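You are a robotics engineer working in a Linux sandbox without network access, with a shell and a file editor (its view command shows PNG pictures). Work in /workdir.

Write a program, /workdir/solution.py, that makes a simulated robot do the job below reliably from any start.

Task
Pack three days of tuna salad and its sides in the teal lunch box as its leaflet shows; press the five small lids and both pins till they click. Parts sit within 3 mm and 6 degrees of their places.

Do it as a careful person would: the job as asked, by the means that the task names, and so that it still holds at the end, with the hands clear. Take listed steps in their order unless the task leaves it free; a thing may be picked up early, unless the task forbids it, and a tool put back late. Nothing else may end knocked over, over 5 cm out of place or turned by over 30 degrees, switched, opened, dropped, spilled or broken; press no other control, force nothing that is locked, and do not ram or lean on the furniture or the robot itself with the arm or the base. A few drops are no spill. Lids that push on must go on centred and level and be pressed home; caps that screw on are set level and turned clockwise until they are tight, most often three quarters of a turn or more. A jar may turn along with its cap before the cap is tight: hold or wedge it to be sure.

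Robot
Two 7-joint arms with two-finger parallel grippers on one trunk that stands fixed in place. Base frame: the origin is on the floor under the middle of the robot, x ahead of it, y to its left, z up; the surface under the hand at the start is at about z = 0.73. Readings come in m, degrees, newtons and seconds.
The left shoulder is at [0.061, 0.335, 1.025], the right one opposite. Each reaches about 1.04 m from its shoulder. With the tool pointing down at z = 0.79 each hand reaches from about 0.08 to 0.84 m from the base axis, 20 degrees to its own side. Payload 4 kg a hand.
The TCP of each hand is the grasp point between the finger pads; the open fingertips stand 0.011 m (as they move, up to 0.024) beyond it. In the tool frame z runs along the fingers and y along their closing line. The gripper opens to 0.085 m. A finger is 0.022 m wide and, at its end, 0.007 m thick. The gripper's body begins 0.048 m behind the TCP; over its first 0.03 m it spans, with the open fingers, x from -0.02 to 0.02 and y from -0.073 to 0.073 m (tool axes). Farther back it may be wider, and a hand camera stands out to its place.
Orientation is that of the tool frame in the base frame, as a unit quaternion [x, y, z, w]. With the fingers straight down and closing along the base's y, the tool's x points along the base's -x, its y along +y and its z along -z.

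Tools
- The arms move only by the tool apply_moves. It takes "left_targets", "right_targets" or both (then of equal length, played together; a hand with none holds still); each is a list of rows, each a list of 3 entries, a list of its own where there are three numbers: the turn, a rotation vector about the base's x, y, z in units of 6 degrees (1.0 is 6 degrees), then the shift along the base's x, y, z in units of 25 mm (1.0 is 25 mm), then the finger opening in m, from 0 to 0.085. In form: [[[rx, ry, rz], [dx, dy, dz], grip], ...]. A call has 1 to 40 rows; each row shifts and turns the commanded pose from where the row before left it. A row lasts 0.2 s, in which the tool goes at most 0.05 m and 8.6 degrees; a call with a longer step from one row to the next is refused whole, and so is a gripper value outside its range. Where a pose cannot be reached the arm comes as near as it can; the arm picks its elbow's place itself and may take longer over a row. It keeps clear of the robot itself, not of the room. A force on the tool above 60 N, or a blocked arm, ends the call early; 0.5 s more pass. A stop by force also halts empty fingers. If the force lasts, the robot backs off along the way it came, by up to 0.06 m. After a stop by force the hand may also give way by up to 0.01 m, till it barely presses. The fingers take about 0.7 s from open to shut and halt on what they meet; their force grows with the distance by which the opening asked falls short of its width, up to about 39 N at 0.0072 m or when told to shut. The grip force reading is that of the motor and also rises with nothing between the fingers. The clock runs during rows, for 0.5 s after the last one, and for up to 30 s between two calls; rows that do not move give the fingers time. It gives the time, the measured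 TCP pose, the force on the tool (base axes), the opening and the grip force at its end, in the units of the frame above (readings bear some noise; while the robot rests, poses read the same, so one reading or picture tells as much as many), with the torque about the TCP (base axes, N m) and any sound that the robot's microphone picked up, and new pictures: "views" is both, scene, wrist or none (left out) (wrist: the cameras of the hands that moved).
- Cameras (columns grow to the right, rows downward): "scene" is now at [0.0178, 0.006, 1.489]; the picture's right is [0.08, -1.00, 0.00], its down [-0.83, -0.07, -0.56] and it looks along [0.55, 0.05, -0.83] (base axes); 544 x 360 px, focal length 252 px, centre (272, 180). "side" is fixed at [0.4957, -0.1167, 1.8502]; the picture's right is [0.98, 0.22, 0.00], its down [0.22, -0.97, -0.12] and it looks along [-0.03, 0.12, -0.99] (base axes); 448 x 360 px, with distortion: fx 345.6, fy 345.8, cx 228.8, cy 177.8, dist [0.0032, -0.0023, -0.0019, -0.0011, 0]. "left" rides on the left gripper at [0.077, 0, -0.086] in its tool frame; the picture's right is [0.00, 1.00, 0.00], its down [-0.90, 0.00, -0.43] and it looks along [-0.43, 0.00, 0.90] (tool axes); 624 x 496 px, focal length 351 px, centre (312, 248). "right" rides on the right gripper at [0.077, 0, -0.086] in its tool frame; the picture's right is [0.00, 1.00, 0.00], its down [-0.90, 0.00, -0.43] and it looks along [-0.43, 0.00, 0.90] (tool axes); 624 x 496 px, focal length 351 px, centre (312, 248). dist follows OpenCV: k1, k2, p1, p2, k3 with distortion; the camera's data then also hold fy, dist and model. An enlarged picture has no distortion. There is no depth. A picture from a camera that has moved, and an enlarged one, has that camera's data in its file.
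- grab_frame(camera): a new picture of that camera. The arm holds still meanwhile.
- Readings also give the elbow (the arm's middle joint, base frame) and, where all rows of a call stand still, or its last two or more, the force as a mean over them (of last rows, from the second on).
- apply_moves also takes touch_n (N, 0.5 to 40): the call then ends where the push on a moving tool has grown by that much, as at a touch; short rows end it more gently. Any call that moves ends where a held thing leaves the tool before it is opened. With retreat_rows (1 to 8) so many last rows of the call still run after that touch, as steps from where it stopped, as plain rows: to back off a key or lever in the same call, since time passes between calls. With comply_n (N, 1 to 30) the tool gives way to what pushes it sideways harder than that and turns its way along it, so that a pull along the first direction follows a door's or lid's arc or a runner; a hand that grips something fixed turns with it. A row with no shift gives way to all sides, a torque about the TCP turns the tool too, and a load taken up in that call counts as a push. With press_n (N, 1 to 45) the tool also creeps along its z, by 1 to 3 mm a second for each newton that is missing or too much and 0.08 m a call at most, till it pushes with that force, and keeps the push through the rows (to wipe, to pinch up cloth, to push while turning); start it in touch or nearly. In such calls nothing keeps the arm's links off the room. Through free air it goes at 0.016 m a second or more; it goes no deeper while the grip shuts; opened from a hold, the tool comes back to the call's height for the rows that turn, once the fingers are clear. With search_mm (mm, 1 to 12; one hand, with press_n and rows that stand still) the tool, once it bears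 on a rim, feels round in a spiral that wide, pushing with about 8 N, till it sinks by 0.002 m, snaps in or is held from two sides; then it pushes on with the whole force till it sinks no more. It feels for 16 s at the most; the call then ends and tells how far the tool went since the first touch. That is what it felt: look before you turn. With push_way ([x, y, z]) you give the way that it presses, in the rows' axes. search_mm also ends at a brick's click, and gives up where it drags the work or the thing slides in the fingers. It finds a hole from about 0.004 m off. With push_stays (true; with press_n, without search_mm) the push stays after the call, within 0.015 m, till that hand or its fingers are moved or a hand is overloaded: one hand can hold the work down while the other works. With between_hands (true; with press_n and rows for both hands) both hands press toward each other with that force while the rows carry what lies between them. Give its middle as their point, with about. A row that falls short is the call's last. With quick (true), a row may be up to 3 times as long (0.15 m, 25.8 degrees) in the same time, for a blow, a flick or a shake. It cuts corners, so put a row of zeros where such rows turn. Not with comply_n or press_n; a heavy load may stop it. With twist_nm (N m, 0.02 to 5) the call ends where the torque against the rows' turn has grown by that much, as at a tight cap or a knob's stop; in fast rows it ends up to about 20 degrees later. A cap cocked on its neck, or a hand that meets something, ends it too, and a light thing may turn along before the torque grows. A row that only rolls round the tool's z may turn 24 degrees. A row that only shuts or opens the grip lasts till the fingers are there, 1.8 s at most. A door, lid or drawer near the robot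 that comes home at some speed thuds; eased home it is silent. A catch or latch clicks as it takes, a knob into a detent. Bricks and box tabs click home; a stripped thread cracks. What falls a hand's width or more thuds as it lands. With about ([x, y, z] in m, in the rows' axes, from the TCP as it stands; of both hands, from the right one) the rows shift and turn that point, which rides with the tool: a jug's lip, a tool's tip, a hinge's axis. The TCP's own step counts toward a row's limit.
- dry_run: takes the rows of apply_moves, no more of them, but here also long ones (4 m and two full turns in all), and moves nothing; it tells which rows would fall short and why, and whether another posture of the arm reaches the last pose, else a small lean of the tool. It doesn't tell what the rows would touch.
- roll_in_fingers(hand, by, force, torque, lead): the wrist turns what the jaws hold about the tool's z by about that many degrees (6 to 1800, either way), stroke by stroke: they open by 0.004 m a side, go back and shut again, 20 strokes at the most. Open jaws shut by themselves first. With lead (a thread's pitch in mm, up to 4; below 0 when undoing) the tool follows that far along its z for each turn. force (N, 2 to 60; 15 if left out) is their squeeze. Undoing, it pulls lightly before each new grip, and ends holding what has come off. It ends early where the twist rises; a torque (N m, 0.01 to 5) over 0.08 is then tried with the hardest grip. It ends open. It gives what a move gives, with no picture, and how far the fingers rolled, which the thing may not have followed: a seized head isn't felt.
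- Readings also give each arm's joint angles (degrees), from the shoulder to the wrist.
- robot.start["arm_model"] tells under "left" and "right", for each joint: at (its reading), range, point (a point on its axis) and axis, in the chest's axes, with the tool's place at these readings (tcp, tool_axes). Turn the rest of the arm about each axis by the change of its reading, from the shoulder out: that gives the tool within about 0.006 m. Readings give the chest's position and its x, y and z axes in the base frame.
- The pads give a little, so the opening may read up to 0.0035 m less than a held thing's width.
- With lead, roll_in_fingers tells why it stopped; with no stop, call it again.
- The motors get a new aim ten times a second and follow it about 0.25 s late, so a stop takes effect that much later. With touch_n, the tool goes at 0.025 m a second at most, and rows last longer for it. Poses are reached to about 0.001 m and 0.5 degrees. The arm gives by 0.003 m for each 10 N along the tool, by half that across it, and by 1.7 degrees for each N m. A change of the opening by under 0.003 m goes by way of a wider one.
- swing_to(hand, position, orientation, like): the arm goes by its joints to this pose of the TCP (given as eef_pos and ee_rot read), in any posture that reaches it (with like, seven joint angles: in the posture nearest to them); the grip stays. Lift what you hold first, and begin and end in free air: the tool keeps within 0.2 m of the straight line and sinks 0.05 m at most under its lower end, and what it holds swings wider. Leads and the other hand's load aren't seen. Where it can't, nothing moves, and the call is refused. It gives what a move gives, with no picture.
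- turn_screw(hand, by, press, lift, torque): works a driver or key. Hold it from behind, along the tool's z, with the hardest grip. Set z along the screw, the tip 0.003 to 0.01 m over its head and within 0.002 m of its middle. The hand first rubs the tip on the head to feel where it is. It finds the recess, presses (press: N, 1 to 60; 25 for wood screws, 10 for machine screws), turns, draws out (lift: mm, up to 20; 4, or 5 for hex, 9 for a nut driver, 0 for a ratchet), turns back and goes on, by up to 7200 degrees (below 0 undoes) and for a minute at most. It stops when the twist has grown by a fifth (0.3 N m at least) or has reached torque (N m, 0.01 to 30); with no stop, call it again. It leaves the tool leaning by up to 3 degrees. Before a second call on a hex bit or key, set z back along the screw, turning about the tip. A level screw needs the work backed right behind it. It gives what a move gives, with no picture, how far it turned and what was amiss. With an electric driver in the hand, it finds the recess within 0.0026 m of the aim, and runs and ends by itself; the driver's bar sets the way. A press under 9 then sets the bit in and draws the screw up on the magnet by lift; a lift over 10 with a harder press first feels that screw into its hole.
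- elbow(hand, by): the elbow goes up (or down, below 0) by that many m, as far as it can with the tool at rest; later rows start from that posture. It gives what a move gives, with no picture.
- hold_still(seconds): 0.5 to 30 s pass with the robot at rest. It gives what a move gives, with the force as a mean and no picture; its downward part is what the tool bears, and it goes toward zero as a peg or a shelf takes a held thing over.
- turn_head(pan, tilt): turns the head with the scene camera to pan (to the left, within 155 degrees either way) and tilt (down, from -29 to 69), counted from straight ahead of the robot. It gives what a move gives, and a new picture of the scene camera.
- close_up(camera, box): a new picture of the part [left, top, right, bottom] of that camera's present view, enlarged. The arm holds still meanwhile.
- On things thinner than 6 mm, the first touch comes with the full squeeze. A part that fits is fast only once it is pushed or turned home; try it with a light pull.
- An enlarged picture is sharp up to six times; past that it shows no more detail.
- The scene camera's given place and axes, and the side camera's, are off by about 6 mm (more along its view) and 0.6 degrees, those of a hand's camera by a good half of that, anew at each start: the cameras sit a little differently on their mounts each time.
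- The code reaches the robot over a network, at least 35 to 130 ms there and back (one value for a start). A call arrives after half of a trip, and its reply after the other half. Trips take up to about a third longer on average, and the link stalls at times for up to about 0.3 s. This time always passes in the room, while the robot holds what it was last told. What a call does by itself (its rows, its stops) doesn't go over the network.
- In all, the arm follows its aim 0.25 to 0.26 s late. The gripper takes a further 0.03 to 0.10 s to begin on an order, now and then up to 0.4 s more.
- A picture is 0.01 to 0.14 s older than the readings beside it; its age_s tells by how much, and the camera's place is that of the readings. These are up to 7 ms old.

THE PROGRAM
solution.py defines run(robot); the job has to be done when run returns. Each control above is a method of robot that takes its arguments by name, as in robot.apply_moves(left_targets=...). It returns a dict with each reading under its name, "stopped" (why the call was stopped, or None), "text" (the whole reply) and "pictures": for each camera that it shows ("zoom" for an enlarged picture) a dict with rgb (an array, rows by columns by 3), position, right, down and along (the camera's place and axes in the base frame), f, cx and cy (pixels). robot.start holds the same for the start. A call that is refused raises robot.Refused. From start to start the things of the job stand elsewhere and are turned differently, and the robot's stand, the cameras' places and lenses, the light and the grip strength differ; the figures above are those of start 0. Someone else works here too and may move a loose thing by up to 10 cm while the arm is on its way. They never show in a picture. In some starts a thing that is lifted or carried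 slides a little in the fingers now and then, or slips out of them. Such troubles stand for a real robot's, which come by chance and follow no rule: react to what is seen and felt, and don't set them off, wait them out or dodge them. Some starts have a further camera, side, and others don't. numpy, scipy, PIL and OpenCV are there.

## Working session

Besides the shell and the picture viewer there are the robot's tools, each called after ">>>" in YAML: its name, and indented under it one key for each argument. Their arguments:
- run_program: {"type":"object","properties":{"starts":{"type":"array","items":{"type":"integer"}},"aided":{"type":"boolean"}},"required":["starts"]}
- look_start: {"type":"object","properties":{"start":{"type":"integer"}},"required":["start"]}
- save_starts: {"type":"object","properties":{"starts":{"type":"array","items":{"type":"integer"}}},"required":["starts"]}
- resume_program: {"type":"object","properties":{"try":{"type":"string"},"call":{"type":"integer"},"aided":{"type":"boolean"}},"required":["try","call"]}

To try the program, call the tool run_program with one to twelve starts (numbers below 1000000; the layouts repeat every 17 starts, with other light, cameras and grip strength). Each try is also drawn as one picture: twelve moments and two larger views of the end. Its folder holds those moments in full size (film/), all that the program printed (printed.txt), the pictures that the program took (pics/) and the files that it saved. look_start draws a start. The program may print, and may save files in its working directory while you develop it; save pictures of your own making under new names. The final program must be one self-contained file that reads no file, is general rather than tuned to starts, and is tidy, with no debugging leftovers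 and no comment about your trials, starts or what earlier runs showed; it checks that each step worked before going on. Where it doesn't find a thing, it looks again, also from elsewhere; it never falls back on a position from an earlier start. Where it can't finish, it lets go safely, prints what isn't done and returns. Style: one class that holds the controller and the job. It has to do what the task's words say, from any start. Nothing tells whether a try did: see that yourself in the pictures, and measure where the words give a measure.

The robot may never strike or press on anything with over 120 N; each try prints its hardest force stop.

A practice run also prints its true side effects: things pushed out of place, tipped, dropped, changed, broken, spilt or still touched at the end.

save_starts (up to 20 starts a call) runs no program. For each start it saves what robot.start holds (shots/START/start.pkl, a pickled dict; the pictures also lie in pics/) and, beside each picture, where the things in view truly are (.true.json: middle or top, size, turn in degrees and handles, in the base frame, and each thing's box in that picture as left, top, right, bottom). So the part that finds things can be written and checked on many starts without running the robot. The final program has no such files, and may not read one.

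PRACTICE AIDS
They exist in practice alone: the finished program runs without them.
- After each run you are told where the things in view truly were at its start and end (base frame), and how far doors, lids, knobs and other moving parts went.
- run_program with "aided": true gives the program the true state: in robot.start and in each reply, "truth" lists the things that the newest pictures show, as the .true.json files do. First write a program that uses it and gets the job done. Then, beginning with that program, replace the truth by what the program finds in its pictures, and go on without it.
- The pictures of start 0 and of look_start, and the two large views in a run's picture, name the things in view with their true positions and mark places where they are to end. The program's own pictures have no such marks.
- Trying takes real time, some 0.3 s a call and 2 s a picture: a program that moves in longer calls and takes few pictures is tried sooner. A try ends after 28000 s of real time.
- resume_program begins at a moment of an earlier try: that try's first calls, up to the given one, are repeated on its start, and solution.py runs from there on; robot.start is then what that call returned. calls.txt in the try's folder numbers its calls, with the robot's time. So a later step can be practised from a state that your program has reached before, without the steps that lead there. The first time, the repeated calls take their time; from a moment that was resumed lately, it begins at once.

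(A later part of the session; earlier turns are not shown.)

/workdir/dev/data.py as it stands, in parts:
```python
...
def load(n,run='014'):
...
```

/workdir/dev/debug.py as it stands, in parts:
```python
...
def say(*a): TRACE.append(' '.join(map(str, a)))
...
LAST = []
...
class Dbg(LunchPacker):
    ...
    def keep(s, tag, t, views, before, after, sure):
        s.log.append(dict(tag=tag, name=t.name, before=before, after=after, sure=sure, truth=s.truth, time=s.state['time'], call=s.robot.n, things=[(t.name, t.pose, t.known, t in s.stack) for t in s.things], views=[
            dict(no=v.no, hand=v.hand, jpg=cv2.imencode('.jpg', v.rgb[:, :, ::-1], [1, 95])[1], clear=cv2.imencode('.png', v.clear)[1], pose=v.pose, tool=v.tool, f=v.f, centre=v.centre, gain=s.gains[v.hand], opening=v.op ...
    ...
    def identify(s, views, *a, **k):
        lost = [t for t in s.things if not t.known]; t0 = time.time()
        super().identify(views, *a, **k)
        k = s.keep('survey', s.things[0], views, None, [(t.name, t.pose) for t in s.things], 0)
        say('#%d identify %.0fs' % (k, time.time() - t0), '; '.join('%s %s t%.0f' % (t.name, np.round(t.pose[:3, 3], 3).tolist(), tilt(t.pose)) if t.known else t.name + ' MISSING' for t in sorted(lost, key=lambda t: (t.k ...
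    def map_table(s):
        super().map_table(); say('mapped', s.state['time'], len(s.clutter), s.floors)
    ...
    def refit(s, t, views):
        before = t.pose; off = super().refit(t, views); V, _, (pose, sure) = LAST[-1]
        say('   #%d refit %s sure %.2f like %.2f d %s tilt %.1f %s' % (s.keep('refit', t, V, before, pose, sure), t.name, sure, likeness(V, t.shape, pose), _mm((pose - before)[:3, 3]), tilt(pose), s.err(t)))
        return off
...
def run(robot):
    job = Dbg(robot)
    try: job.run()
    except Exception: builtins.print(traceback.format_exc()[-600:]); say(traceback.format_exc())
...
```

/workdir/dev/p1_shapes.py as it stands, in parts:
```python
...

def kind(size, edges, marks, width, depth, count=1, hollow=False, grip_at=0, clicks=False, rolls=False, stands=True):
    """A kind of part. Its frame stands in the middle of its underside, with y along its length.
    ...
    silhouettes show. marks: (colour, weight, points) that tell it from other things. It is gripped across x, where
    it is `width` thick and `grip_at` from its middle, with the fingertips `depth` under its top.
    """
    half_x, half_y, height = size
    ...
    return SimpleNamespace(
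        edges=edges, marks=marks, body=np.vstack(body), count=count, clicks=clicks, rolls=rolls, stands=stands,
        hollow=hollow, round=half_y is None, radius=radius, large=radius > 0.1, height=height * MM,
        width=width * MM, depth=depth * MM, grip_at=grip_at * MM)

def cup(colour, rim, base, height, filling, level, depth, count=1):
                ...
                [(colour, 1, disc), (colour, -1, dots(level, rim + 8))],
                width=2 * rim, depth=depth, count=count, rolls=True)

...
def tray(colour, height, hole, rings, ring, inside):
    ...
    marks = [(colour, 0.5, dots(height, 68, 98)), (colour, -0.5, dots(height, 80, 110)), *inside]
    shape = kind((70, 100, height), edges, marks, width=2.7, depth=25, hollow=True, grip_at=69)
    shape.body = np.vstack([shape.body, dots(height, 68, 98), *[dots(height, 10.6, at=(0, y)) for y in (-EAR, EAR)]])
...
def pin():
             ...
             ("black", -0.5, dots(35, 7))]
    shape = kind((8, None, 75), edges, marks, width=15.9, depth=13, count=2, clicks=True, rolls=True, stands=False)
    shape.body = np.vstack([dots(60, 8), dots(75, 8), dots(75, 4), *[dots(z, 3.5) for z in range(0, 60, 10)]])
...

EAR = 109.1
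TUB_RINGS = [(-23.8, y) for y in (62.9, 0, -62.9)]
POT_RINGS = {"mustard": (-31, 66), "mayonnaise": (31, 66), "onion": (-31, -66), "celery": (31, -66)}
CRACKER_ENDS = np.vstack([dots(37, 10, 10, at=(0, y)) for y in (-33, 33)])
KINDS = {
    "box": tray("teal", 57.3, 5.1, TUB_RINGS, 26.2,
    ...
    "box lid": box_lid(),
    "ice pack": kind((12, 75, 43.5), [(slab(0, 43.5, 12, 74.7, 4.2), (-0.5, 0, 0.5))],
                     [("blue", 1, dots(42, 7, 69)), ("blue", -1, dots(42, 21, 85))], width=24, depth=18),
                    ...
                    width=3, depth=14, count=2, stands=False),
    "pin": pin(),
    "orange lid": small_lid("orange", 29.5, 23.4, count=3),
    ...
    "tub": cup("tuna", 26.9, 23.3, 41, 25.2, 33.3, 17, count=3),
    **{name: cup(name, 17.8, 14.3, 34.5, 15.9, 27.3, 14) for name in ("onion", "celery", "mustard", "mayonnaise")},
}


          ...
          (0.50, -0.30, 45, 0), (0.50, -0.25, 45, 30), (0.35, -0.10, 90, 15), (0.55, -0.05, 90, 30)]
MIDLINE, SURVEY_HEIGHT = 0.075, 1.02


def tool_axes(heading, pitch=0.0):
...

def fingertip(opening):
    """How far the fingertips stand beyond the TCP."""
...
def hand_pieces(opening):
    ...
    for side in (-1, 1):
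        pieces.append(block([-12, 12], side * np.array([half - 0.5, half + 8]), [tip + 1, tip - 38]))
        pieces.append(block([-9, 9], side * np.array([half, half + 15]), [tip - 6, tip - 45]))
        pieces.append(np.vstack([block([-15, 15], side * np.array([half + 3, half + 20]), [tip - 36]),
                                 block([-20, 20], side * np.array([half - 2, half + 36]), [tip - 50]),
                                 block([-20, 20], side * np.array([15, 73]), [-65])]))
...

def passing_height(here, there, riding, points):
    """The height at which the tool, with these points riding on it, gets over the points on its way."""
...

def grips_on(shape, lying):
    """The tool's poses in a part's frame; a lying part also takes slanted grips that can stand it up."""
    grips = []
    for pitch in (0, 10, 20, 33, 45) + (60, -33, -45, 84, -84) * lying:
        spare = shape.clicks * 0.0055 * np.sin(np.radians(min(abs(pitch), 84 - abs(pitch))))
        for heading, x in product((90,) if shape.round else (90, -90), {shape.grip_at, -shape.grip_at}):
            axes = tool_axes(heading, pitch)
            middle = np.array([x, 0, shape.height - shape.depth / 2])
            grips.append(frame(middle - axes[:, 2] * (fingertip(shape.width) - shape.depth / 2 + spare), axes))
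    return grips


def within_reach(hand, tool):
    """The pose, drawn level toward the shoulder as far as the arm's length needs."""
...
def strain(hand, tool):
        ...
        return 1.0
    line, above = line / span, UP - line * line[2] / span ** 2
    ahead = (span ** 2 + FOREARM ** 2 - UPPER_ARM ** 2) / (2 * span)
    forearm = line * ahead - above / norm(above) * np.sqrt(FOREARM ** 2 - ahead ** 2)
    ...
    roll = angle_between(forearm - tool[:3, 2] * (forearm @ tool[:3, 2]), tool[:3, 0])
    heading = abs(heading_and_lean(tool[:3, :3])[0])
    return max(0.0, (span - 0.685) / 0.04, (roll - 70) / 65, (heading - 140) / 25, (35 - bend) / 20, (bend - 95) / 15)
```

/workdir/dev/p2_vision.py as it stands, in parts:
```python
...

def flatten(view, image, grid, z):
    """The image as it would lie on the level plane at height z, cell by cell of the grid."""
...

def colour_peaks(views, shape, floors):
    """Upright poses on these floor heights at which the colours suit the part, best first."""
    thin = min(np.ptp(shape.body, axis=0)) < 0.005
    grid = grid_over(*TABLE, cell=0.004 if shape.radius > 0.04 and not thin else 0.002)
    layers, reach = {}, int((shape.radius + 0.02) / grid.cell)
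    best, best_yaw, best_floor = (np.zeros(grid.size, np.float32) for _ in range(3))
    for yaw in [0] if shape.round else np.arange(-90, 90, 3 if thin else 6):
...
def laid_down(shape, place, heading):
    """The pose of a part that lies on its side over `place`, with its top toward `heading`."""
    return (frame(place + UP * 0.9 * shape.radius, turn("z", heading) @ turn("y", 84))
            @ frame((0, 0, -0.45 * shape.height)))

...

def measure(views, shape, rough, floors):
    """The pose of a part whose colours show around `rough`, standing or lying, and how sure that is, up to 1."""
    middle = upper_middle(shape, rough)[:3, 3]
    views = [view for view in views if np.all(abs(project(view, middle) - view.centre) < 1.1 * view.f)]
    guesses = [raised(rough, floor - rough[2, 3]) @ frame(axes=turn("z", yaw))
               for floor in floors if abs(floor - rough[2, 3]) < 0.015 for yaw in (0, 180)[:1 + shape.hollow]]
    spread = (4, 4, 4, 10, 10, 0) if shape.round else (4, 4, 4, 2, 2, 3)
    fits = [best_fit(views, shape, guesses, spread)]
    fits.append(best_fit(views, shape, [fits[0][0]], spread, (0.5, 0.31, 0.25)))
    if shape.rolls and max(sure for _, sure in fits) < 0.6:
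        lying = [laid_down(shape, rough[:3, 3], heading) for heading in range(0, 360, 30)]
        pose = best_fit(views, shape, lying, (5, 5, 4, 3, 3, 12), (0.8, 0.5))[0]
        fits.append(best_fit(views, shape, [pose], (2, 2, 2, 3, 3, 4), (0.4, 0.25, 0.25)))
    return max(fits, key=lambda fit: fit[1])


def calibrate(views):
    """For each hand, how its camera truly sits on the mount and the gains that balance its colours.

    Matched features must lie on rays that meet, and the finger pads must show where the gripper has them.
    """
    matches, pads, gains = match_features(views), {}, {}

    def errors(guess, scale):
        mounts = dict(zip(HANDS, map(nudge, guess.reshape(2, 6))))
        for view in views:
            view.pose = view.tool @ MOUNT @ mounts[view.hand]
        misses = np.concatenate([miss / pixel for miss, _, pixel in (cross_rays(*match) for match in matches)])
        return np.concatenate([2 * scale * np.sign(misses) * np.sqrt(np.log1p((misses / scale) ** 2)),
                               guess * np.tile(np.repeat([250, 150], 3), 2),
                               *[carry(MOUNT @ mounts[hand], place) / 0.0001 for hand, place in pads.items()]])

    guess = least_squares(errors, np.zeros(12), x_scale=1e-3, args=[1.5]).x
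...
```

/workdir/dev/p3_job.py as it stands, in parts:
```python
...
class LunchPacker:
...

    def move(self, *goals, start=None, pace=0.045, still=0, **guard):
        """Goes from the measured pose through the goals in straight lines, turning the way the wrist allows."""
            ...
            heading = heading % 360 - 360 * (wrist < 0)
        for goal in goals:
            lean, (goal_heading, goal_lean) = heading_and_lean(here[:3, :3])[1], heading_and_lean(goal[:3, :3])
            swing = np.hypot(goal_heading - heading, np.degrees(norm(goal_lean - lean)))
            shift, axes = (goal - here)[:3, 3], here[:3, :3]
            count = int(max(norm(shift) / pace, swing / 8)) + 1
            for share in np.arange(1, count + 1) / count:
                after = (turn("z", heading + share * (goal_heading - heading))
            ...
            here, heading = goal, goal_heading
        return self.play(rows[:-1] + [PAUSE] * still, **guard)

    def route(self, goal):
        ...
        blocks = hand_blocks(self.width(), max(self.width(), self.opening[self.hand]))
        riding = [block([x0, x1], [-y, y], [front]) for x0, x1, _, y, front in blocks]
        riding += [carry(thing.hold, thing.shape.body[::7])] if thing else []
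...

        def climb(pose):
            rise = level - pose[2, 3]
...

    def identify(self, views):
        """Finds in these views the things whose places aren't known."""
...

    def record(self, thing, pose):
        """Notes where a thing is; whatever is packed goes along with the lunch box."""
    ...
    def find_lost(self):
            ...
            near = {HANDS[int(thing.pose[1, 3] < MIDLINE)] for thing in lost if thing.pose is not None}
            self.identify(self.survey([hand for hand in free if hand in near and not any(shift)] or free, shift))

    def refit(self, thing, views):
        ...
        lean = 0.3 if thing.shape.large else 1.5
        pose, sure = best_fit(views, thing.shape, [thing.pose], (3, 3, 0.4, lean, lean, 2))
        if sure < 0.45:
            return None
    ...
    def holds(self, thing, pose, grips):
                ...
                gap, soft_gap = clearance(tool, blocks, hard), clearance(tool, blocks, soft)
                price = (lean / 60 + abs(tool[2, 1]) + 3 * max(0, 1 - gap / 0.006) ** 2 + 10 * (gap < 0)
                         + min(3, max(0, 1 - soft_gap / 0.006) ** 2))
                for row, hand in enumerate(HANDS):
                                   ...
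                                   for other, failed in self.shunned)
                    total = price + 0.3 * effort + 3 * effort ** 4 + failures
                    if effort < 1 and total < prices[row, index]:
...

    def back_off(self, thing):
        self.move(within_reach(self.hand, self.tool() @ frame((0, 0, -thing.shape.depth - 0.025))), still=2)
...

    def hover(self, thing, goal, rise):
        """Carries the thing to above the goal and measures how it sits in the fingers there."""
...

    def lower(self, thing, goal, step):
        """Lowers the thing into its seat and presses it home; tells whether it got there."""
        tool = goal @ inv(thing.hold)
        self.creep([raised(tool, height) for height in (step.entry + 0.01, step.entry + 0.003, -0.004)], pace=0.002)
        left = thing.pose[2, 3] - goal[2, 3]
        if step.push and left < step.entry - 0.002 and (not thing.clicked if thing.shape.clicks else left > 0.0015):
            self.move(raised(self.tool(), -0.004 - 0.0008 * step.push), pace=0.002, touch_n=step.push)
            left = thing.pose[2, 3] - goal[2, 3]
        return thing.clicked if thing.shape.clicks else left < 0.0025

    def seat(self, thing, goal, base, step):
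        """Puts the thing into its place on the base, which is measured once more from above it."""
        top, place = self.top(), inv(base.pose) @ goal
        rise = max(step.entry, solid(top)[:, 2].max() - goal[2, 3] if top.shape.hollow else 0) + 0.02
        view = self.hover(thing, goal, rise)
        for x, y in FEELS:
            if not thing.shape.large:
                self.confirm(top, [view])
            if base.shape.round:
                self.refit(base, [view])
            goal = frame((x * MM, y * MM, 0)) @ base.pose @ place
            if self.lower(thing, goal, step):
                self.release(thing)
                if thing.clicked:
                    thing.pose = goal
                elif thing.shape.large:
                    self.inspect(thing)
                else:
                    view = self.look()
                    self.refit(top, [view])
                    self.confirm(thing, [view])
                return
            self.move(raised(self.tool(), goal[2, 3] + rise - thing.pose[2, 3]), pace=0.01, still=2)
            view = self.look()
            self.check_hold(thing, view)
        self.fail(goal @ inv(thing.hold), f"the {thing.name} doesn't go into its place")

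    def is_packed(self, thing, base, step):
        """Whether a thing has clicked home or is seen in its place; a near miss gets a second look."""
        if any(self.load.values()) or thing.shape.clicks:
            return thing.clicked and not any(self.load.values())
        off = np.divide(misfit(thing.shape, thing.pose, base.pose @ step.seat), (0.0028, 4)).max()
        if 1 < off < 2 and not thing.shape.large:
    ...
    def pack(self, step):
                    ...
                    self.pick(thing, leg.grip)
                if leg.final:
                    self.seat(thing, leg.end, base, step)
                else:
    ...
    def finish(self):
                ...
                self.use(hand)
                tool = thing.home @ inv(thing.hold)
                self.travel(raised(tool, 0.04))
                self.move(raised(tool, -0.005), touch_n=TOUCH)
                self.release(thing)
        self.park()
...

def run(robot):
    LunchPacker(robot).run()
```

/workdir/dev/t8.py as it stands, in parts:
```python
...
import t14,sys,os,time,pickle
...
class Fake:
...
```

```bash
cd /workdir/dev; cp p1_shapes.py /tmp/p1_018.py; cp p2_vision.py /tmp/p2_018.py; cp p3_job.py /tmp/p3_018.py; python3 - <<'EOF'
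def sub(s, a, b):
    assert s.count(a) == 1, (s.count(a), a)
    return s.replace(a, b)
s=open('p1_shapes.py').read()
s=sub(s,'''def kind(size, edges, marks, width, depth, count=1, hollow=False, grip_at=0, clicks=False, rolls=False, stands=True):''',
'''def kind(size, edges, marks, width, depth, count=1, hollow=False, grip_at=(0, 0), clicks=False, heart=0, stands=True):''')
s=sub(s,'''    it is `width` thick and `grip_at` from its middle, with the fingertips `depth` under its top.
''','''    it is `width` thick and `grip_at` from its middle, with the fingertips `depth` under its top. A part that can
    roll on its side has a `heart`: the height on its axis at which its colour then shows.
''')
s=sub(s,'''count=count, clicks=clicks, rolls=rolls, stands=stands,
        hollow=hollow, round=half_y is None, radius=radius, large=radius > 0.1, height=height * MM,
        width=width * MM, depth=depth * MM, grip_at=grip_at * MM)''','''count=count, clicks=clicks, stands=stands, hollow=hollow,
        round=half_y is None, radius=radius, large=radius > 0.1, height=height * MM, heart=heart * MM,
        width=width * MM, depth=depth * MM, grip_at=np.multiply(grip_at, MM))''')
s=sub(s,"width=2 * rim, depth=depth, count=count, rolls=True)","width=2 * rim, depth=depth, count=count, heart=0.45 * height)")
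s=sub(s,"hollow=True, grip_at=69)","hollow=True, grip_at=(69, 0))")
s=sub(s,"clicks=True, rolls=True, stands=False)","clicks=True, heart=68, stands=False)")
s=sub(s,'''EAR = 109.1
''','''def ice_pack(width, height, **grip):
    marks = [("blue", 1, dots(height - 1.5, width / 2 - 5, 69)), ("blue", -1, dots(height - 1.5, width / 2 + 9, 85))]
    return kind((width / 2, 75, height), [(slab(0, height, width / 2, 74.7, 4.2), (-0.5, 0, 0.5))], marks, width, **grip)


def crackers(width, height, **grip):
    ends = np.vstack([dots(height, 10, 10, at=(0, y)) for y in (-33, 33)])
    edges = [(slab(0, height, width / 2 - 0.2, 49.7, 0.3), None), (outline(height, width / 2 + 0.2, 16), BLUER)]
    marks = [("white", 0.5, dots(height, 10, 10)), ("white", -0.5, dots(height, width / 2 + 10, 26)),
             ("cracker", 0.5, ends), ("white", -0.5, ends)]
    return kind((width / 2, 50, height), edges, marks, width, **grip)


def divider(width, height, **grip):
    half = width / 2
    edges = [(outline(height, half, 66.6), BLUER), (slab(0, height, half, 66.6, 0.1), None),
             *[(block([0.6 - half, half - 0.6], [end * 66.5, end * 66.6], [height]), BLUER) for end in (-1, 1)]]
    marks = [("white", 1, dots(height, 0.75 * half - 0.8, 64)), ("white", -1, dots(height, half + 8.5, 72))]
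    return kind((half, 66.6, height), edges, marks, width, count=2, stands=False, **grip)


def upended(shape, width):
    """A round part that stands on its head."""
    flip = frame(UP * shape.height, turn("y", 180))
    edges = [(carry(flip, points), contrast) for points, contrast in shape.edges]
    return SimpleNamespace(**{**vars(shape), "edges": edges, "width": width * MM, "heart": 0, "clicks": False})


EAR = 109.1
''')
a=s.index('CRACKER_ENDS = '); b=s.index('KINDS = {'); s=s[:a]+s[b:]
a=s.index('    "ice pack": kind('); b=s.index('    "pin": pin(),')
s=s[:a]+'''    "ice pack": ice_pack(24, 43.5, depth=18),
    "crackers": crackers(31.8, 37, depth=10),
    "divider": divider(3, 38.5, depth=14),
'''+s[b:]
s=sub(s,'''for name in ("onion", "celery", "mustard", "mayonnaise")},
}
''','''for name in POT_RINGS},
}
# What parts are like after a fall: long ones on their sides, where they are gripped near an end, round ones upended.
FALLEN = {
    "ice pack": ice_pack(43.5, 24, depth=18, grip_at=(0, 42)),
    "crackers": crackers(37, 31.8, depth=14, grip_at=(0, 42)),
    "divider": divider(38.5, 3, depth=2.4, grip_at=(0, 42)),
    **{name: upended(KINDS[name], width)
       for name, width in {"orange lid": 59, "red lid": 41.2, "tub": 50, **dict.fromkeys(POT_RINGS, 32)}.items()},
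}
''')
s=sub(s,'''MIDLINE, SURVEY_HEIGHT = 0.075, 1.02
''','''MIDLINE, SURVEY_HEIGHT = 0.075, 1.02
MEETING = (0.45, 0.0, 0.96)
''')
s=sub(s,'''def fingertip(opening):''','''def way(here, heading, goal, pace):
    """Poses along the straight line to the goal; the heading turns from the given one without passing 180 degrees."""
    lean, (goal_heading, goal_lean) = heading_and_lean(here[:3, :3])[1], heading_and_lean(goal[:3, :3])
    shift, swing = (goal - here)[:3, 3], np.hypot(goal_heading - heading, np.degrees(norm(goal_lean - lean)))
    return [frame(here[:3, 3] + share * shift, turn("z", heading + share * (goal_heading - heading))
                  @ Rotation.from_rotvec(lean + share * (goal_lean - lean)).as_matrix() @ FLAT)
            for share in np.linspace(0, 1, int(max(norm(shift) / pace, swing / 8)) + 2)]


def meeting(hand, facing):
    """Where a tool stands to pass a part over: square to the other one, or facing it with the fingers crossed."""
    roll = np.sign(SHOULDERS[hand][1]) * (-90 if facing else -45)
    return frame(MEETING, turn("x", roll) @ FLAT @ turn("z", 45 * facing))


def fingertip(opening):''')
s=sub(s,"side * np.array([half - 0.5, half + 8])","side * np.array([half, half + 8])")
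s=sub(s,"side * np.array([half - 2, half + 36])","side * np.array([min(half + 0.5, 0.93 * half + 0.5), half + 36])")
a=s.index('def passing_height('); b=s.index('def grips_on(')
s=s[:a]+s[b:]
a=s.index('def grips_on('); b=s.index('def within_reach(')
s=s[:a]+'''def grips_on(shape, lying):
    """The tool's poses in a part's frame; a lying part also takes slanted grips that can stand it up."""
    grips, middle = [], UP * (shape.height - shape.depth / 2)
    for pitch in (0,) if shape.grip_at[1] else (0, 10, 20, 33, 45) + (60, -33, -45, 84, -84) * lying:
        spare = shape.clicks * 0.0055 * np.sin(np.radians(min(abs(pitch), 84 - abs(pitch))))
        for heading, side in product((90,) if shape.round else (90, -90), (1, -1) if shape.grip_at.any() else (0,)):
            axes, place = tool_axes(heading, pitch), middle + side * np.r_[shape.grip_at, 0]
            grips.append(frame(place - axes[:, 2] * (fingertip(shape.width) - shape.depth / 2 + spare), axes))
    return grips


'''+s[b:]
s=sub(s,'''    line, above = line / span, UP - line * line[2] / span ** 2
''','''    heading, bearing = heading_and_lean(tool[:3, :3])[0], np.degrees(np.arctan2(line[1], line[0]))
    line, above = line / span, UP - line * line[2] / span ** 2
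''')
s=sub(s,'''    heading = abs(heading_and_lean(tool[:3, :3])[0])
    return max(0.0, (span - 0.685) / 0.04, (roll - 70) / 65, (heading - 140) / 25, (35 - bend) / 20, (bend - 95) / 15)''',
'''    return max(0.0, (span - 0.685) / 0.04, (roll - 70) / 65, (35 - bend) / 20, (bend - 95) / 15,
               (abs(heading) - 140) / 25, (abs(heading - bearing) - 130) / 25)''')
open('p1_shapes.py','w').write(s)

s=open('p2_vision.py').read()
s=sub(s,'''def flatten(view, image, grid, z):''','''def passing_height(grid, points, tools, riding):
    """The height at which the tool, with these points riding on it, gets over the points along these poses."""
    def cells(places):
        return tuple(np.clip((places[:, :2] - grid.corner) / grid.cell, 0, np.subtract(grid.size, 1)).astype(int).T)

    tops = np.full(grid.size, FLOORS[1] + 0.04, np.float32)
    np.maximum.at(tops, cells(points), points[:, 2])
    tops = cv2.dilate(tops, cv2.getStructuringElement(cv2.MORPH_ELLIPSE, (21, 21)))
    return 0.015 + max(np.max(tops[cells(carry(tool, riding))] - riding @ tool[2, :3]) for tool in tools)


def flatten(view, image, grid, z):''')
s=sub(s,'''    layers, reach = {}, int((shape.radius + 0.02) / grid.cell)
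''','''    layers, reach = {}, int((shape.radius + 0.02) / grid.cell)
''')
s=sub(s,'''    """The pose of a part that lies on its side over `place`, with its top toward `heading`."""
    return (frame(place + UP * 0.9 * shape.radius, turn("z", heading) @ turn("y", 84))
            @ frame((0, 0, -0.45 * shape.height)))''','''    """The pose of a part that lies on its side with its heart over `place` and its top toward `heading`."""
    return frame(place + UP * 0.9 * shape.radius, turn("z", heading) @ turn("y", 84)) @ frame(-UP * shape.heart)''')
a=s.index('def measure('); b=s.index('def calibrate(')
s=s[:a]+'''def measure(views, shape, rough, floors):
    """The pose of a part whose colours show around `rough`, standing or lying, and how sure that is, up to 1."""
    shown = carry(rough, UP * shape.marks[0][2][0, 2])
    views = [view for view in views if np.all(abs(project(view, shown) - view.centre) < 1.1 * view.f)]
    guesses = [raised(rough, floor - rough[2, 3]) @ frame(axes=turn("z", yaw)) for yaw in (0, 180)[:1 + shape.hollow]
               for floor in sorted(floors, key=lambda floor: abs(floor - rough[2, 3]))[:3]]
    spread = (4, 4, 4, 10, 10, 0) if shape.round else (4, 4, 4, 2, 2, 3) if shape.large else (4, 4, 4, 4, 8, 3)
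    fits = [best_fit(views, shape, guesses, spread)]
    fits.append(best_fit(views, shape, [fits[0][0]], spread, (0.5, 0.31, 0.25)))
    if shape.heart and max(sure for _, sure in fits) < 0.6:
        lying = [laid_down(shape, np.r_[shown[:2], floor], heading) for heading in range(0, 360, 20)
                 for floor in sorted(floors, key=lambda floor: abs(floor + shape.radius - shown[2]))[:2]]
        pose = best_fit(views, shape, lying, (5, 5, 4, 3, 3, 10), (0.8, 0.5))[0]
        fits.append(best_fit(views, shape, [pose], (2, 2, 2, 3, 3, 4), (0.4, 0.25, 0.25)))
    return max(fits, key=lambda fit: fit[1])


def sightings(views, shape, floors, wanted, is_vacant):
    """The places at which a kind of part is seen, each with a worth that exceeds 1 where there is little doubt."""
    sunk = {floor + shape.radius - shape.marks[0][2][0, 2] for floor in floors if shape.heart}
    found = []
    for rough in islice(colour_peaks(views, shape, {*floors, *sunk}), shape.count + 6):
        count = len(showing(views, upper_middle(shape, rough)[:3, 3]))
        if sum(worth > 1 for worth, _, _ in found) < wanted and count > 1 and is_vacant(shape, rough):
            pose, sure = measure(views, shape, rough, floors)
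            like = likeness(views, shape, pose)
            if sure > 0.48 and like > 0.25:
                found.append(((sure + like) * count / (count + 1), shape, pose))
    return found


'''+s[b:]
open('p2_vision.py','w').write(s)
EOF
grep -n "rolls\|grip_at" p*.py t8.py t14.py t15.py; cat t14.py
```

```text
p1_shapes.py:118:def kind(size, edges, marks, width, depth, count=1, hollow=False, grip_at=(0, 0), clicks=False, heart=0, stands=True):
p1_shapes.py:123:    it is `width` thick and `grip_at` from its middle, with the fingertips `depth` under its top. A part that can
p1_shapes.py:134:        width=width * MM, depth=depth * MM, grip_at=np.multiply(grip_at, MM))
p1_shapes.py:161:    shape = kind((70, 100, height), edges, marks, width=2.7, depth=25, hollow=True, grip_at=(69, 0))
p1_shapes.py:231:    "ice pack": ice_pack(43.5, 24, depth=18, grip_at=(0, 42)),
p1_shapes.py:232:    "crackers": crackers(37, 31.8, depth=14, grip_at=(0, 42)),
p1_shapes.py:233:    "divider": divider(38.5, 3, depth=2.4, grip_at=(0, 42)),
p1_shapes.py:394:    for pitch in (0,) if shape.grip_at[1] else (0, 10, 20, 33, 45) + (60, -33, -45, 84, -84) * lying:
p1_shapes.py:396:        for heading, side in product((90,) if shape.round else (90, -90), (1, -1) if shape.grip_at.any() else (0,)):
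p1_shapes.py:397:            axes, place = tool_axes(heading, pitch), middle + side * np.r_[shape.grip_at, 0]
p3_job.py:296:        hard, soft = (points[(norm(points[:, :2] - pose[:2, 3], axis=1) < 0.15 + shape.grip_at)
p3_job.py:338:        lying = bool(shape.rolls and tilt(thing.pose) > 45)
import sys,time,pickle,glob,json,os; sys.path.insert(0,'/workdir/dev')
import data
exec(''.join(open('/workdir/dev/'+f).read() for f in('p1_shapes.py','p2_vision.py','p3_job.py')))
np.set_printoptions(suppress=True,linewidth=170)
NAMES={'box':'teal lunch box','tier':'green upper tier','box lid':'lunch box lid','ice pack':'ice pack','crackers':'cracker stack','divider':'tier divider','orange lid':'salad tub lid','tub':'tuna salad tub','onion':'diced onion pot','celery':'diced celery pot','mustard':'mustard pot','mayonnaise':'mayonnaise pot'}
def truth(n):
    return [q for f in glob.glob('/workdir/shots/%d/pics/*.true.json'%(n%17)) for q in (lambda j:j if isinstance(j,list) else j.get('things',[]))(json.load(open(f)))]
def survey_views(run):
    if run.startswith('014'):
        f='/tmp/sv_%s.pkl'%run
        if not os.path.exists(f):
            import cal as oldcal
            V=oldcal.views_of(int(run.split('start')[1]))[0][:12]; j=job(); j.drifts={h:[np.zeros(6)] for h in HANDS}
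            for v in V: v.opening=v.width; v.place=v.given[:3,3]; v.axes=Rotation.from_matrix(v.given[:3,:3])
            j.mounts,j.gains=calibrate([j.develop(v) for v in V]); V=[j.develop(v) for v in V]
            pickle.dump([dict(hand=v.hand,jpg=cv2.imencode('.jpg',v.rgb[:,:,::-1],[1,97])[1],clear=cv2.imencode('.png',v.clear)[1],pose=v.pose,tool=v.tool,f=v.f,centre=v.centre,gain=j.gains[v.hand],opening=v.opening) for v in V],open(f,'wb'))
        D=pickle.load(open(f,'rb'))
    else:
        f='/tmp/sv_%s.pkl'%run
        if not os.path.exists(f): pickle.dump(pickle.load(open(f'/workdir/runs/{run}/log.pkl','rb'))[0]['views'],open(f,'wb'))
        D=pickle.load(open(f,'rb'))
    V=[]
    for d in D:
        v=SimpleNamespace(**d); v.rgb=cv2.imdecode(d['jpg'],1)[:,:,::-1].copy(); v.image=balanced(v.rgb,np.float32(d['gain'])); v.clear=cv2.imdecode(d['clear'],0); v.maps={}; V.append(v)
    return V
def job():
    return LunchPacker(SimpleNamespace(start={}))
RUNS=['014_start%d'%n for n in(1,2,4,5,6,8,9,10,13,15)]+[r.split('/')[-2] for r in sorted(glob.glob('/workdir/runs/0[1-9]*_start*/log.pkl'))]
def one(run):
    V=survey_views(run); j=job(); t=time.process_time(); j.identify(V); t=time.process_time()-t; T=truth(int(run.split('start')[1])); s=''; errs=[]
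    for th in j.things:
        if not th.known: s+=' MISSING '+th.name; continue
        c=carry(th.pose,UP*th.shape.height/2); d=[norm(c-q['centre']) for q in T if q['name']==NAMES.get(th.name)]
        if th.name in('pin','red lid'): s+=' %s(%.3f,%.3f,%.3f,t%.0f)'%(th.name[0],*th.pose[:3,3],tilt(th.pose))
        elif d and min(d)>0.002 and not(th.name=='orange lid' and min(d)>0.05): s+=' OFF %s %.1f %s'%(th.name,min(d)*1000,np.round(c,3))
        elif d: errs.append(min(d))
    return '%s %.0fs med %.2f%s'%(run,t,np.median(errs)*1000,s)
if __name__=='__main__':
    cv2.setNumThreads(1)
    sel=[r for r in RUNS if not sys.argv[1:] or any(a in r+'$' for a in sys.argv[1:])]
    if os.environ.get('PROF'):
        import cProfile,pstats; survey_views(sel[0]); cProfile.run('print(one(sel[0]))','/tmp/prof'); pstats.Stats('/tmp/prof').sort_stats('tottime').print_stats(12)
    else:
        from multiprocessing import Pool
        for s in Pool(2).imap(one,sel): print(s,flush=True)
```

```bash
cd /workdir/dev; python3 - <<'EOF'
def sub(s, a, b):
    assert s.count(a) == 1, (s.count(a), a)
    return s.replace(a, b)
def between(s, a, b, new):
    i=s.index(a); j=s.index(b,i); return s[:i]+new+s[j:]
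s=open('p2_vision.py').read()
s=sub(s,'def colour_peaks(views, shape, floors):','def colour_peaks(views, shape, area, floors):')
s=sub(s,'grid = grid_over(*TABLE, cell=0.004','grid = grid_over(*area, cell=0.004')
s=sub(s,'for heading in range(0, 360, 20)','for heading in range(0, 360, 30)')
s=sub(s,'(5, 5, 4, 3, 3, 10)','(5, 5, 4, 3, 3, 12)')
s=between(s,'def sightings(','def calibrate(','')
open('p2_vision.py','w').write(s)

s=open('p3_job.py').read()
s=between(s,'        for goal in goals:\n            lean,','        return self.play(rows[:-1]','''        for goal in goals:
            poses = way(here, heading, goal, pace)
            rows += [[(Rotation.from_matrix(after[:3, :3] @ before[:3, :3].T).as_rotvec(degrees=True) / 6).tolist(),
                      ((after - before)[:3, 3] / 0.025).tolist()] for before, after in zip(poses, poses[1:])] + [PAUSE]
            here, heading = goal, heading_and_lean(goal[:3, :3])[0]
''')
s=between(s,'    def move(self','        for goal in goals:\n            poses','''    def heading(self):
        """The tool's heading, counted on beyond a half turn the way that the wrist is wound."""
        heading = heading_and_lean(self.tool()[:3, :3])[0]
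        wrist = self.state[self.hand + "_joint angles"][6] * self.state["arm_model"][self.hand]["axis"][6][2]
        return heading if abs(heading) < 150 else heading % 360 - 360 * (wrist < 0)

    def move(self, *goals, start=None, pace=0.045, still=0, **guard):
        """Goes from the measured pose through the goals in straight lines."""
        here, heading, rows = self.tool() if start is None else start, self.heading(), []
''')
s=between(s,'        riding = [block([x0, x1]','        def climb','''        riding = [block(np.linspace(x0, x1, 9), np.linspace(-y, y, 9), [front]) for x0, x1, _, y, front in blocks]
        riding += [carry(thing.hold, thing.shape.body[::3])] if thing else []
        level = min(SURVEY_HEIGHT, passing_height(self.grid, np.vstack([self.bodies(thing), self.clutter]),
                                                  way(here, self.heading(), goal, 0.01), np.vstack(riding)))

''')
s=between(s,'    def identify(','    def record(','''    def sightings(self, views, shape, area, floors, wanted):
        """Where a kind of part is seen in the area, each with a worth that exceeds 1 where there is little doubt."""
        sunk = {floor + shape.radius - shape.marks[0][2][0, 2] for floor in floors if shape.heart and floors != FLOORS}
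        found = []
        for rough in islice(colour_peaks(views, shape, area, {*floors, *sunk}), shape.count + 6):
            count = len(showing(views, upper_middle(shape, rough)[:3, 3]))
            if sum(worth > 1 for worth, _, _ in found) < wanted and count > 1 and self.is_vacant(shape, rough):
                pose, sure = measure(views, shape, rough, floors)
                like = likeness(views, shape, pose)
                if sure > 0.48 and like > 0.25:
                    found.append(((sure + like) * count / (count + 1), shape, pose))
        return found

    def identify(self, views, reach=1.0):
        """Finds the things whose places aren't known. One that was lost may have fallen, also on other things."""
        for name, shape in KINDS.items():
            wanted = [thing for thing in self.things if thing.name == name and not thing.known]
            if not wanted:
                continue
            if wanted[0].pose is None:
                found = self.sightings(views, shape, TABLE, FLOORS, len(wanted))
            else:
                area = (wanted[0].pose[:3, 3], reach) if reach < 0.5 else TABLE
                floors = tuple(np.arange(self.floors[0], solid(self.top())[:, 2].max() + 0.007, 0.012))
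                found = [sighting for form in (shape, FALLEN.get(name)) if form
                         for sighting in self.sightings(views, form, area, floors, len(wanted))]
            for _, form, pose in sorted(found, key=lambda sighting: -sighting[0]):
                if wanted and self.is_vacant(form, pose):
                    wanted[-1].shape = form
                    self.record(wanted.pop(), pose)

    def is_vacant(self, shape, pose):
        middle = carry(pose, UP * shape.height / 2)
        return not any(inside(thing, middle, 0.002) for thing in self.things if thing.known and not thing.shape.large)

''')
s=sub(s,'''            self.identify(self.survey([hand for hand in free if hand in near and not any(shift)] or free, shift))''',
'''            hands = [hand for hand in free if hand in near and not any(shift)] or free
            self.identify(self.survey(hands, shift), reach=1.0 if any(shift) else 0.28)''')
s=sub(s,'''        pose, sure = best_fit(views, thing.shape, [thing.pose], (3, 3, 0.4, lean, lean, 2))
''','''        pose, sure = best_fit(views, thing.shape, [thing.pose], (1, 1, 0.4, lean, lean, 0.7), (0.31, 0.25, 0.25))
        moved = best_fit(views, thing.shape, [thing.pose], (3, 3, 2, lean, lean, 2))
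        if moved[1] > sure + 0.05:
            pose, sure = moved
''')
s=sub(s,'0.15 + shape.grip_at)','0.15 + norm(shape.grip_at))')
s=sub(s,'''                price = (lean / 60 + abs(tool[2, 1]) + 3 * max(0, 1 - gap / 0.006) ** 2 + 10 * (gap < 0)
                         + min(3, max(0, 1 - soft_gap / 0.006) ** 2))''','''                price = (lean / 60 + (lean / 55) ** 4 + abs(tool[2, 1]) + 3 * max(0, 1 - gap / 0.006) ** 2
                         + 10 * (gap < 0) + 2 * min(2.5, max(0, 1 - soft_gap / 0.006) ** 2))''')
s=sub(s,'3 * effort ** 4 + failures','3 * effort ** 4 + 1.5 * failures')
s=sub(s,'''        lying = bool(shape.rolls and tilt(thing.pose) > 45)
        grips = grips_on(shape, lying) + ([inv(thing.hold)] if holder else [])
        start, end = (self.holds(thing, pose, grips) for pose in (thing.pose, facing_like(goal, thing.pose)))
''','''        lying = bool(shape.heart and tilt(thing.pose) > 45)
        grips = grips_on(shape, lying) + ([inv(thing.hold)] if holder else [])
        start = self.holds(thing, thing.pose, grips)
        end = self.holds(thing, facing_like(goal, thing.pose) if shape is KINDS[thing.name] else thing.pose, grips)
''')
s=between(s,'    def back_off(','    def hover(','''    def back_off(self, shape):
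        self.move(within_reach(self.hand, self.tool() @ frame((0, 0, -shape.depth - 0.025))), still=2)

    def grasp(self, shape, tool):
        """Creeps in to the tool's pose and shuts the fingers; gives how far off they are, once they hold the part."""
        opening, deeper = self.opening[self.hand], 0.002 * (shape.height < 0.005)
        self.creep([tool @ frame((0, 0, z)) for z in (-shape.depth - 0.003, deeper)], pace=0.004)
        if (inv(tool) @ self.tool())[2, 3] > -0.003:
            self.grip(0.0)
            if abs(self.width() - shape.width) < (0.003 if shape.width > 0.01 else 0.0015):
                return frame((inv(self.tool()) @ tool)[:3, 3] * (1, 0, 1))
            self.grip(opening)
        self.back_off(shape)
        return None

    def pick(self, thing, grip):
        self.opening[self.hand] = self.opening_at(thing, thing.pose @ grip)
        self.travel(thing.pose @ grip @ frame((0, 0, -thing.shape.depth - 0.025)))
        self.confirm(thing, [self.look()])
        off = self.grasp(thing.shape, thing.pose @ grip)
        if off is None:
            self.fail(thing.pose @ grip, f"the fingers didn't get hold of the {thing.name}")
        self.load[self.hand], thing.hold, thing.home = thing, off @ inv(grip), thing.pose
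        thing.firm, thing.clicked = True, False

    def release(self, thing):
        self.load[self.hand] = None
        self.grip(self.opening_at(thing, self.tool()))
        self.back_off(thing.shape)

    def turn_over(self, thing):
        """Passes a fallen thing to the other hand, which takes it by what should be its top."""
        giver, taker, shape = self.hand, HANDS[self.hand == "left"], KINDS[thing.name]
        self.travel(meeting(giver, shape.round))
        self.check_hold(thing, self.look())
        middle = thing.pose @ frame(UP * thing.shape.height / 2)
        poses = [middle @ frame(axes=turn("z", yaw) @ turn("y", 180 if shape.round else 90)) @ frame(-UP * shape.height / 2)
                 for yaw in range(0, 360, 5 if shape.round else 180)]
        pose, grip = min(product(poses, [grip for grip in grips_on(shape, False) if tilt(grip) > 179]),
                         key=lambda choice: apart(np.matmul(*choice), meeting(taker, shape.round))[1])
        self.hand, self.opening[taker] = taker, shape.width + 0.016
        try:
            self.move(pose @ grip @ frame((0, 0, -0.06)), still=2)
            off = self.grasp(shape, pose @ grip)
            if off is None:
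                raise RuntimeError(f"the {taker} hand didn't get hold of the {thing.name}")
        except RuntimeError:
            self.use(giver)
            raise
        self.hand = giver
        self.release(thing)
        self.use(taker)
        self.load[taker], thing.shape, thing.pose, thing.hold, thing.firm = thing, shape, pose, off @ inv(grip), True

''')
s=between(s,'    def lower(','    def is_packed(','''    def lower(self, thing, goal, step):
        """Lowers the thing into its seat and presses it home; tells whether it got there."""
        tool = goal @ inv(thing.hold)
        self.creep([raised(tool, height) for height in (step.entry + 0.01, step.entry + 0.003, -0.01)], pace=0.002)
        left = thing.pose[2, 3] - goal[2, 3]
        if step.push and left < step.entry - 0.002 and (not thing.clicked if thing.shape.clicks else left > 0.0015):
            self.move(raised(self.tool(), -max(left, 0.004) - 0.0008 * step.push), pace=0.002, touch_n=step.push)
            left = thing.pose[2, 3] - goal[2, 3]
        return thing.clicked if thing.shape.clicks else left < max(0.0028, step.entry / 4)

    def seat(self, thing, goal, base, step):
        """Puts the thing into its place on the base, which is measured once more from above it."""
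        top, place = self.top(), inv(base.pose) @ goal
        rise = max(step.entry, solid(top)[:, 2].max() - goal[2, 3] if top.shape.hollow else 0) + 0.02
        view = self.hover(thing, goal, rise)
        for x, y in FEELS:
            if not thing.shape.large:
                self.confirm(top, [view])
            if base.shape.round:
                self.refit(base, [view])
            goal = frame((x * MM, y * MM, 0)) @ base.pose @ place
            if self.lower(thing, goal, step):
                self.release(thing)
                thing.pose = base.pose @ place
                if not thing.clicked:
                    self.verify(thing)
                return
            self.move(raised(self.tool(), goal[2, 3] + rise - thing.pose[2, 3]), pace=0.01, still=2)
            view = self.look()
            self.check_hold(thing, view)
        self.fail(goal @ inv(thing.hold), f"the {thing.name} doesn't go into its place")

    def verify(self, thing):
        """Measures a thing that has just been let go; a long one shows its height and lean only from the sides."""
        if thing.shape.large or not thing.shape.stands:
            self.inspect(thing)
        else:
            view = self.look()
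            self.refit(self.top(), [view])
            self.confirm(thing, [view])

''')
s=sub(s,'''        if any(self.load.values()) or thing.shape.clicks:
            return thing.clicked and not any(self.load.values())
''','''        if any(self.load.values()) or thing.shape is not KINDS[thing.name]:
            return False
        if thing.shape.clicks:
            return thing.clicked
''')
s=sub(s,'''                if leg.final:
''','''                if thing.shape is not KINDS[thing.name]:
                    self.turn_over(thing)
                elif leg.final:
''')
s=sub(s,'''                tool = thing.home @ inv(thing.hold)
                self.travel(raised(tool, 0.04))
                self.move(raised(tool, -0.005), touch_n=TOUCH)
''','''                tool = frame((thing.home - thing.pose)[:3, 3]) @ self.tool()
                self.travel(within_reach(hand, raised(tool, 0.05)))
                self.move(raised(tool, -0.03), touch_n=TOUCH)
''')
open('p3_job.py','w').write(s)

s=open('debug.py').read()
s=sub(s,"log.append(dict(tag=tag, name=t.name,","log.append(dict(tag=tag, name=t.name, fallen=t.shape is not KINDS[t.name],")
s=sub(s,"'%s %s t%.0f' % (t.name, np.round(t.pose[:3, 3], 3).tolist(), tilt(t.pose))","'%s%s %s t%.0f %s' % (t.name, ' FALLEN' * (t.shape is not KINDS[t.name]), np.round(t.pose[:3, 3], 3).tolist(), tilt(t.pose), s.err(t))")
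s=sub(s,"things=[(t.name, t.pose, t.known, t in s.stack) for t in s.things]","things=[(t.name, t.pose, t.known, any(t is q for q in s.stack), t.shape is not KINDS[t.name]) for t in s.things], floors=s.floors")
s=sub(s,"        lost = [t for t in s.things if not t.known]; t0 = time.time()\n","        lost = [t for t in s.things if not t.known]; t0 = time.time(); was = [(s.things.index(t), t.pose) for t in lost]\n")
s=sub(s,"k = s.keep('survey', s.things[0], views, None,","k = s.keep('survey', s.things[0], views, was,")
s=sub(s,"before = t.pose; off = super().refit(t, views); V, _, (pose, sure) = LAST[-1]","before = t.pose; off = super().refit(t, views); wide = LAST[-1][2][1] > LAST[-2][2][1] + 0.05; V, _, (pose, sure) = LAST[-1 if wide else -2]")
s=sub(s,"refit %s sure %.2f like","refit %s sure %.2f%s like")
s=sub(s,"t.name, sure, likeness(V","t.name, sure, 'w' * wide, likeness(V")
s=sub(s,"    def map_table(s):","""    def sightings(s, views, shape, area, floors, wanted):
        f = super().sightings(views, shape, area, floors, wanted)
        if floors != FLOORS: say('    sightings', 'fallen' if any(shape is q for q in FALLEN.values()) else 'upright', ['%.2f %s t%.0f' % (w, np.round(p[:3, 3], 3).tolist(), tilt(p)) for w, _, p in f])
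        return f
    def turn_over(s, t):
        say('  TURN OVER', t.name, 'call', s.robot.n); super().turn_over(t); say('  turned over', s.state['left_joint angles'], s.state['right_joint angles'])
    def map_table(s):""")
s=sub(s,"    job = Dbg(robot)\n","    job = JOB(robot)\n")
s=sub(s,"def run(robot):","JOB = Dbg\ndef run(robot):")
open('debug.py','w').write(s)
EOF
cat > drops.py <<'EOF'
CHANCE = {'ice pack': .7, 'tub': .3, 'orange lid': .35, 'tier': .5, 'red lid': .4, 'divider': .6, 'crackers': .7, 'box lid': .6, 'pin': .6}
class Dropper(Dbg):
    """Practice only: lets things go on the way, to exercise the recovery."""
    def __init__(s, robot):
        super().__init__(robot); s.rng = np.random.default_rng(int(robot.start['pictures']['scene']['rgb'].sum()) % 99991); s.armed = False
    def pack(s, step):
        s.armed = s.rng.random() < CHANCE.get(step.name, .3); super().pack(step)
    def play(s, rows, **guard):
        t = s.load[s.hand]
        if s.armed and t and not guard and len(rows) > 6:
            s.armed = False; k = int(s.rng.integers(1, min(len(rows) - 3, 34))) if s.rng.random() < .7 else int(s.rng.integers(1, 4))
            rows = (rows + [PAUSE] * 6)[:k + 4]
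            s.state.update(s.robot.apply_moves(**{s.hand + '_targets': [[*r, min(.085, t.shape.width + .012) if k <= i < k + 3 else 0.0] for i, r in enumerate(rows)]}))
            say('   INJECTED drop of', t.name, 'row', k, 'at', _pp(s.tool()))
            return super().play([PAUSE] * 3)
        return super().play(rows, **guard)
JOB = Dropper
EOF
sed -i 's/shape.rolls/shape.heart/' t*.py; ./mk.sh debug.py drops.py; export OMP_NUM_THREADS=1; time python3 t14.py 018_ 014_start5 014_start15
```

```text
014_start5 31s med 0.63 OFF divider 3.3 [0.466 0.178 0.766] p(0.442,-0.014,0.745,t0) p(0.442,-0.064,0.745,t0) r(0.442,-0.329,0.730,t0) r(0.506,-0.103,0.742,t0)
014_start15 35s med 0.69 p(0.403,-0.077,0.745,t0) p(0.404,-0.027,0.745,t0) r(0.514,-0.265,0.742,t0) r(0.409,-0.224,0.742,t0)
018_start0 34s med 0.56 OFF divider 2.5 [0.392 0.125 0.765] OFF divider 2.3 [0.432 0.125 0.765] p(0.402,-0.070,0.744,t0) p(0.402,-0.120,0.745,t0) r(0.474,-0.222,0.742,t0) r(0.483,-0.090,0.742,t0)
018_start1 32s med 0.56 OFF divider 2.4 [0.338 0.225 0.766] p(0.352,-0.020,0.745,t0) p(0.352,0.030,0.745,t0) r(0.318,-0.164,0.740,t32) r(0.323,-0.087,0.742,t0)
018_start13 37s med 0.53 MISSING crackers OFF divider 2.0 [0.377 0.323 0.765] p(0.352,0.078,0.745,t0) p(0.353,0.127,0.745,t0) r(0.542,-0.172,0.730,t0) r(0.458,-0.198,0.730,t0)
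018_start2 32s med 0.57 p(0.402,-0.070,0.745,t0) p(0.402,-0.120,0.745,t0) r(0.368,-0.206,0.740,t31) r(0.387,-0.359,0.730,t0)
018_start4 30s med 0.38 p(0.452,-0.070,0.745,t0) p(0.452,-0.120,0.745,t0) r(0.489,-0.245,0.742,t0) r(0.419,-0.196,0.740,t34)
018_start8 27s med 0.57 p(0.442,-0.058,0.745,t0) p(0.442,-0.108,0.744,t0) r(0.579,-0.244,0.742,t0) r(0.449,-0.181,0.742,t0)
018_start9 37s med 0.49 OFF divider 2.2 [0.392 0.225 0.765] p(0.402,0.030,0.745,t0) p(0.402,-0.020,0.745,t0) r(0.370,-0.191,0.741,t34) r(0.460,-0.032,0.742,t0)
real	2m51.786s
user	4m59.205s
sys	0m2.582s
```

```bash
cd /workdir/dev; python3 - <<'EOF'
def sub(s, a, b):
    assert s.count(a) == 1, (s.count(a), a)
    return s.replace(a, b)
def between(s, a, b, new):
    i=s.index(a); j=s.index(b,i); return s[:i]+new+s[j:]
s=open('p2_vision.py').read()
s=between(s,'def measure(','def calibrate(','''def measure(views, shape, rough, floors, upset):
    """The pose of a part whose colours show around `rough`, and how sure that is, up to 1.

    It may stand or lie on its side and, if it was upset, also lean on something.
    """
    shown = carry(rough, UP * shape.marks[0][2][0, 2])
    views = [view for view in views if np.all(abs(project(view, shown) - view.centre) < 1.1 * view.f)]
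    guesses = [raised(rough, floor - rough[2, 3]) @ frame(axes=turn("z", yaw)) for yaw in (0, 180)[:1 + shape.hollow]
               for floor in sorted(floors, key=lambda floor: abs(floor - rough[2, 3]))[:3]]
    spread = (4, 4, 4, 10, 10, 0) if shape.round else (4, 4, 4, 2, 2, 3)
    fits = [best_fit(views, shape, guesses, spread)]
    fits.append(best_fit(views, shape, [fits[0][0]], spread, (0.5, 0.31, 0.25)))
    awry = []
    if shape.heart:
        awry += [laid_down(shape, np.r_[shown[:2], floor], heading) for heading in range(0, 360, 30)
                 for floor in sorted(floors, key=lambda floor: abs(floor + shape.radius - shown[2]))[:2]]
    if upset:
        awry += [frame(shown, rough[:3, :3] @ turn("z", toward) @ turn("y", lean) @ turn("z", -toward))
                 @ frame(rough[:3, 3] - shown) for lean in (12, 30, 55) for toward in range(0, 360, 45)]
    if awry and max(sure for _, sure in fits) < 0.6 + 0.15 * upset:
        pose = best_fit(views, shape, awry, (5, 5, 5, 8, 8, 10), (0.8, 0.5))[0]
        fits.append(best_fit(views, shape, [pose], (3, 3, 3, 4, 4, 4), (0.5, 0.31, 0.25, 0.25)))
    return max(fits, key=lambda fit: fit[1])


''')
open('p2_vision.py','w').write(s)
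s=open('p3_job.py').read()
s=sub(s,'''        sunk = {floor + shape.radius - shape.marks[0][2][0, 2] for floor in floors if shape.heart and floors != FLOORS}
        found = []
''','''        upset, found = floors is not FLOORS, []
        sunk = {floor + shape.radius - shape.marks[0][2][0, 2] for floor in floors if shape.heart and upset}
''')
s=sub(s,'measure(views, shape, rough, floors)','measure(views, shape, rough, floors, upset)')
open('p3_job.py','w').write(s)
EOF
cat > t18.py <<'EOF'
from t14 import *
V=survey_views(sys.argv[1]); sh=KINDS[sys.argv[2]]
for rough in islice(colour_peaks(V,sh,TABLE,FLOORS),5):
    pose,sure=measure(V,sh,rough,FLOORS,False); print(rough[:3,3].round(3),pose[:3,3].round(3),round(tilt(pose)),round(sure,2),round(likeness(V,sh,pose),2),len(showing(V,upper_middle(sh,rough)[:3,3])))
EOF
export OMP_NUM_THREADS=1; python3 t18.py 018_start13 crackers;  python3 t18.py 018_start0 crackers; python3 t18.py 018_start0 divider; git diff --no-index --stat /tmp/p1_018.py p1_shapes.py | tail -1
```

```text
[0.384 0.196 0.742] [0.383 0.196 0.74 ] 0 0.42 0.9 5
[0.484 0.096 0.73 ] [0.482 0.095 0.736] 5 0.3 0.73 8
[ 0.432 -0.02   0.73 ] [ 0.437 -0.022  0.73 ] 3 0.27 0.59 7
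[0.436 0.008 0.742] [0.439 0.009 0.747] 2 0.18 0.45 7
[0.42  0.092 0.742] [0.423 0.087 0.741] 6 0.29 0.45 8
[0.432 0.    0.742] [ 0.432 -0.005  0.742] 0 0.84 0.91 7
[ 0.58 -0.08  0.73] [ 0.583 -0.08   0.731] 1 0.33 0.73 8
[ 0.56  -0.192  0.73 ] [ 0.561 -0.187  0.732] 0 0.22 0.53 6
[ 0.488 -0.092  0.73 ] [ 0.485 -0.091  0.733] 2 0.23 0.43 8
[ 0.48  -0.228  0.73 ] [ 0.479 -0.226  0.724] 1 0.26 0.46 7
[0.428 0.124 0.742] [0.429 0.125 0.746] 2 0.8 0.99 6
[0.388 0.126 0.742] [0.387 0.125 0.746] 4 0.78 0.78 6
[0.754 0.6   0.73 ] [0.754 0.605 0.729] 1 0.35 0.39 3
[0.426 0.042 0.742] [0.43  0.047 0.744] 3 0.46 0.47 9
[ 0.878 -0.032  0.73 ] [ 0.894 -0.025  0.752] 2 0.56 0.0 2bash: git: command not found
```

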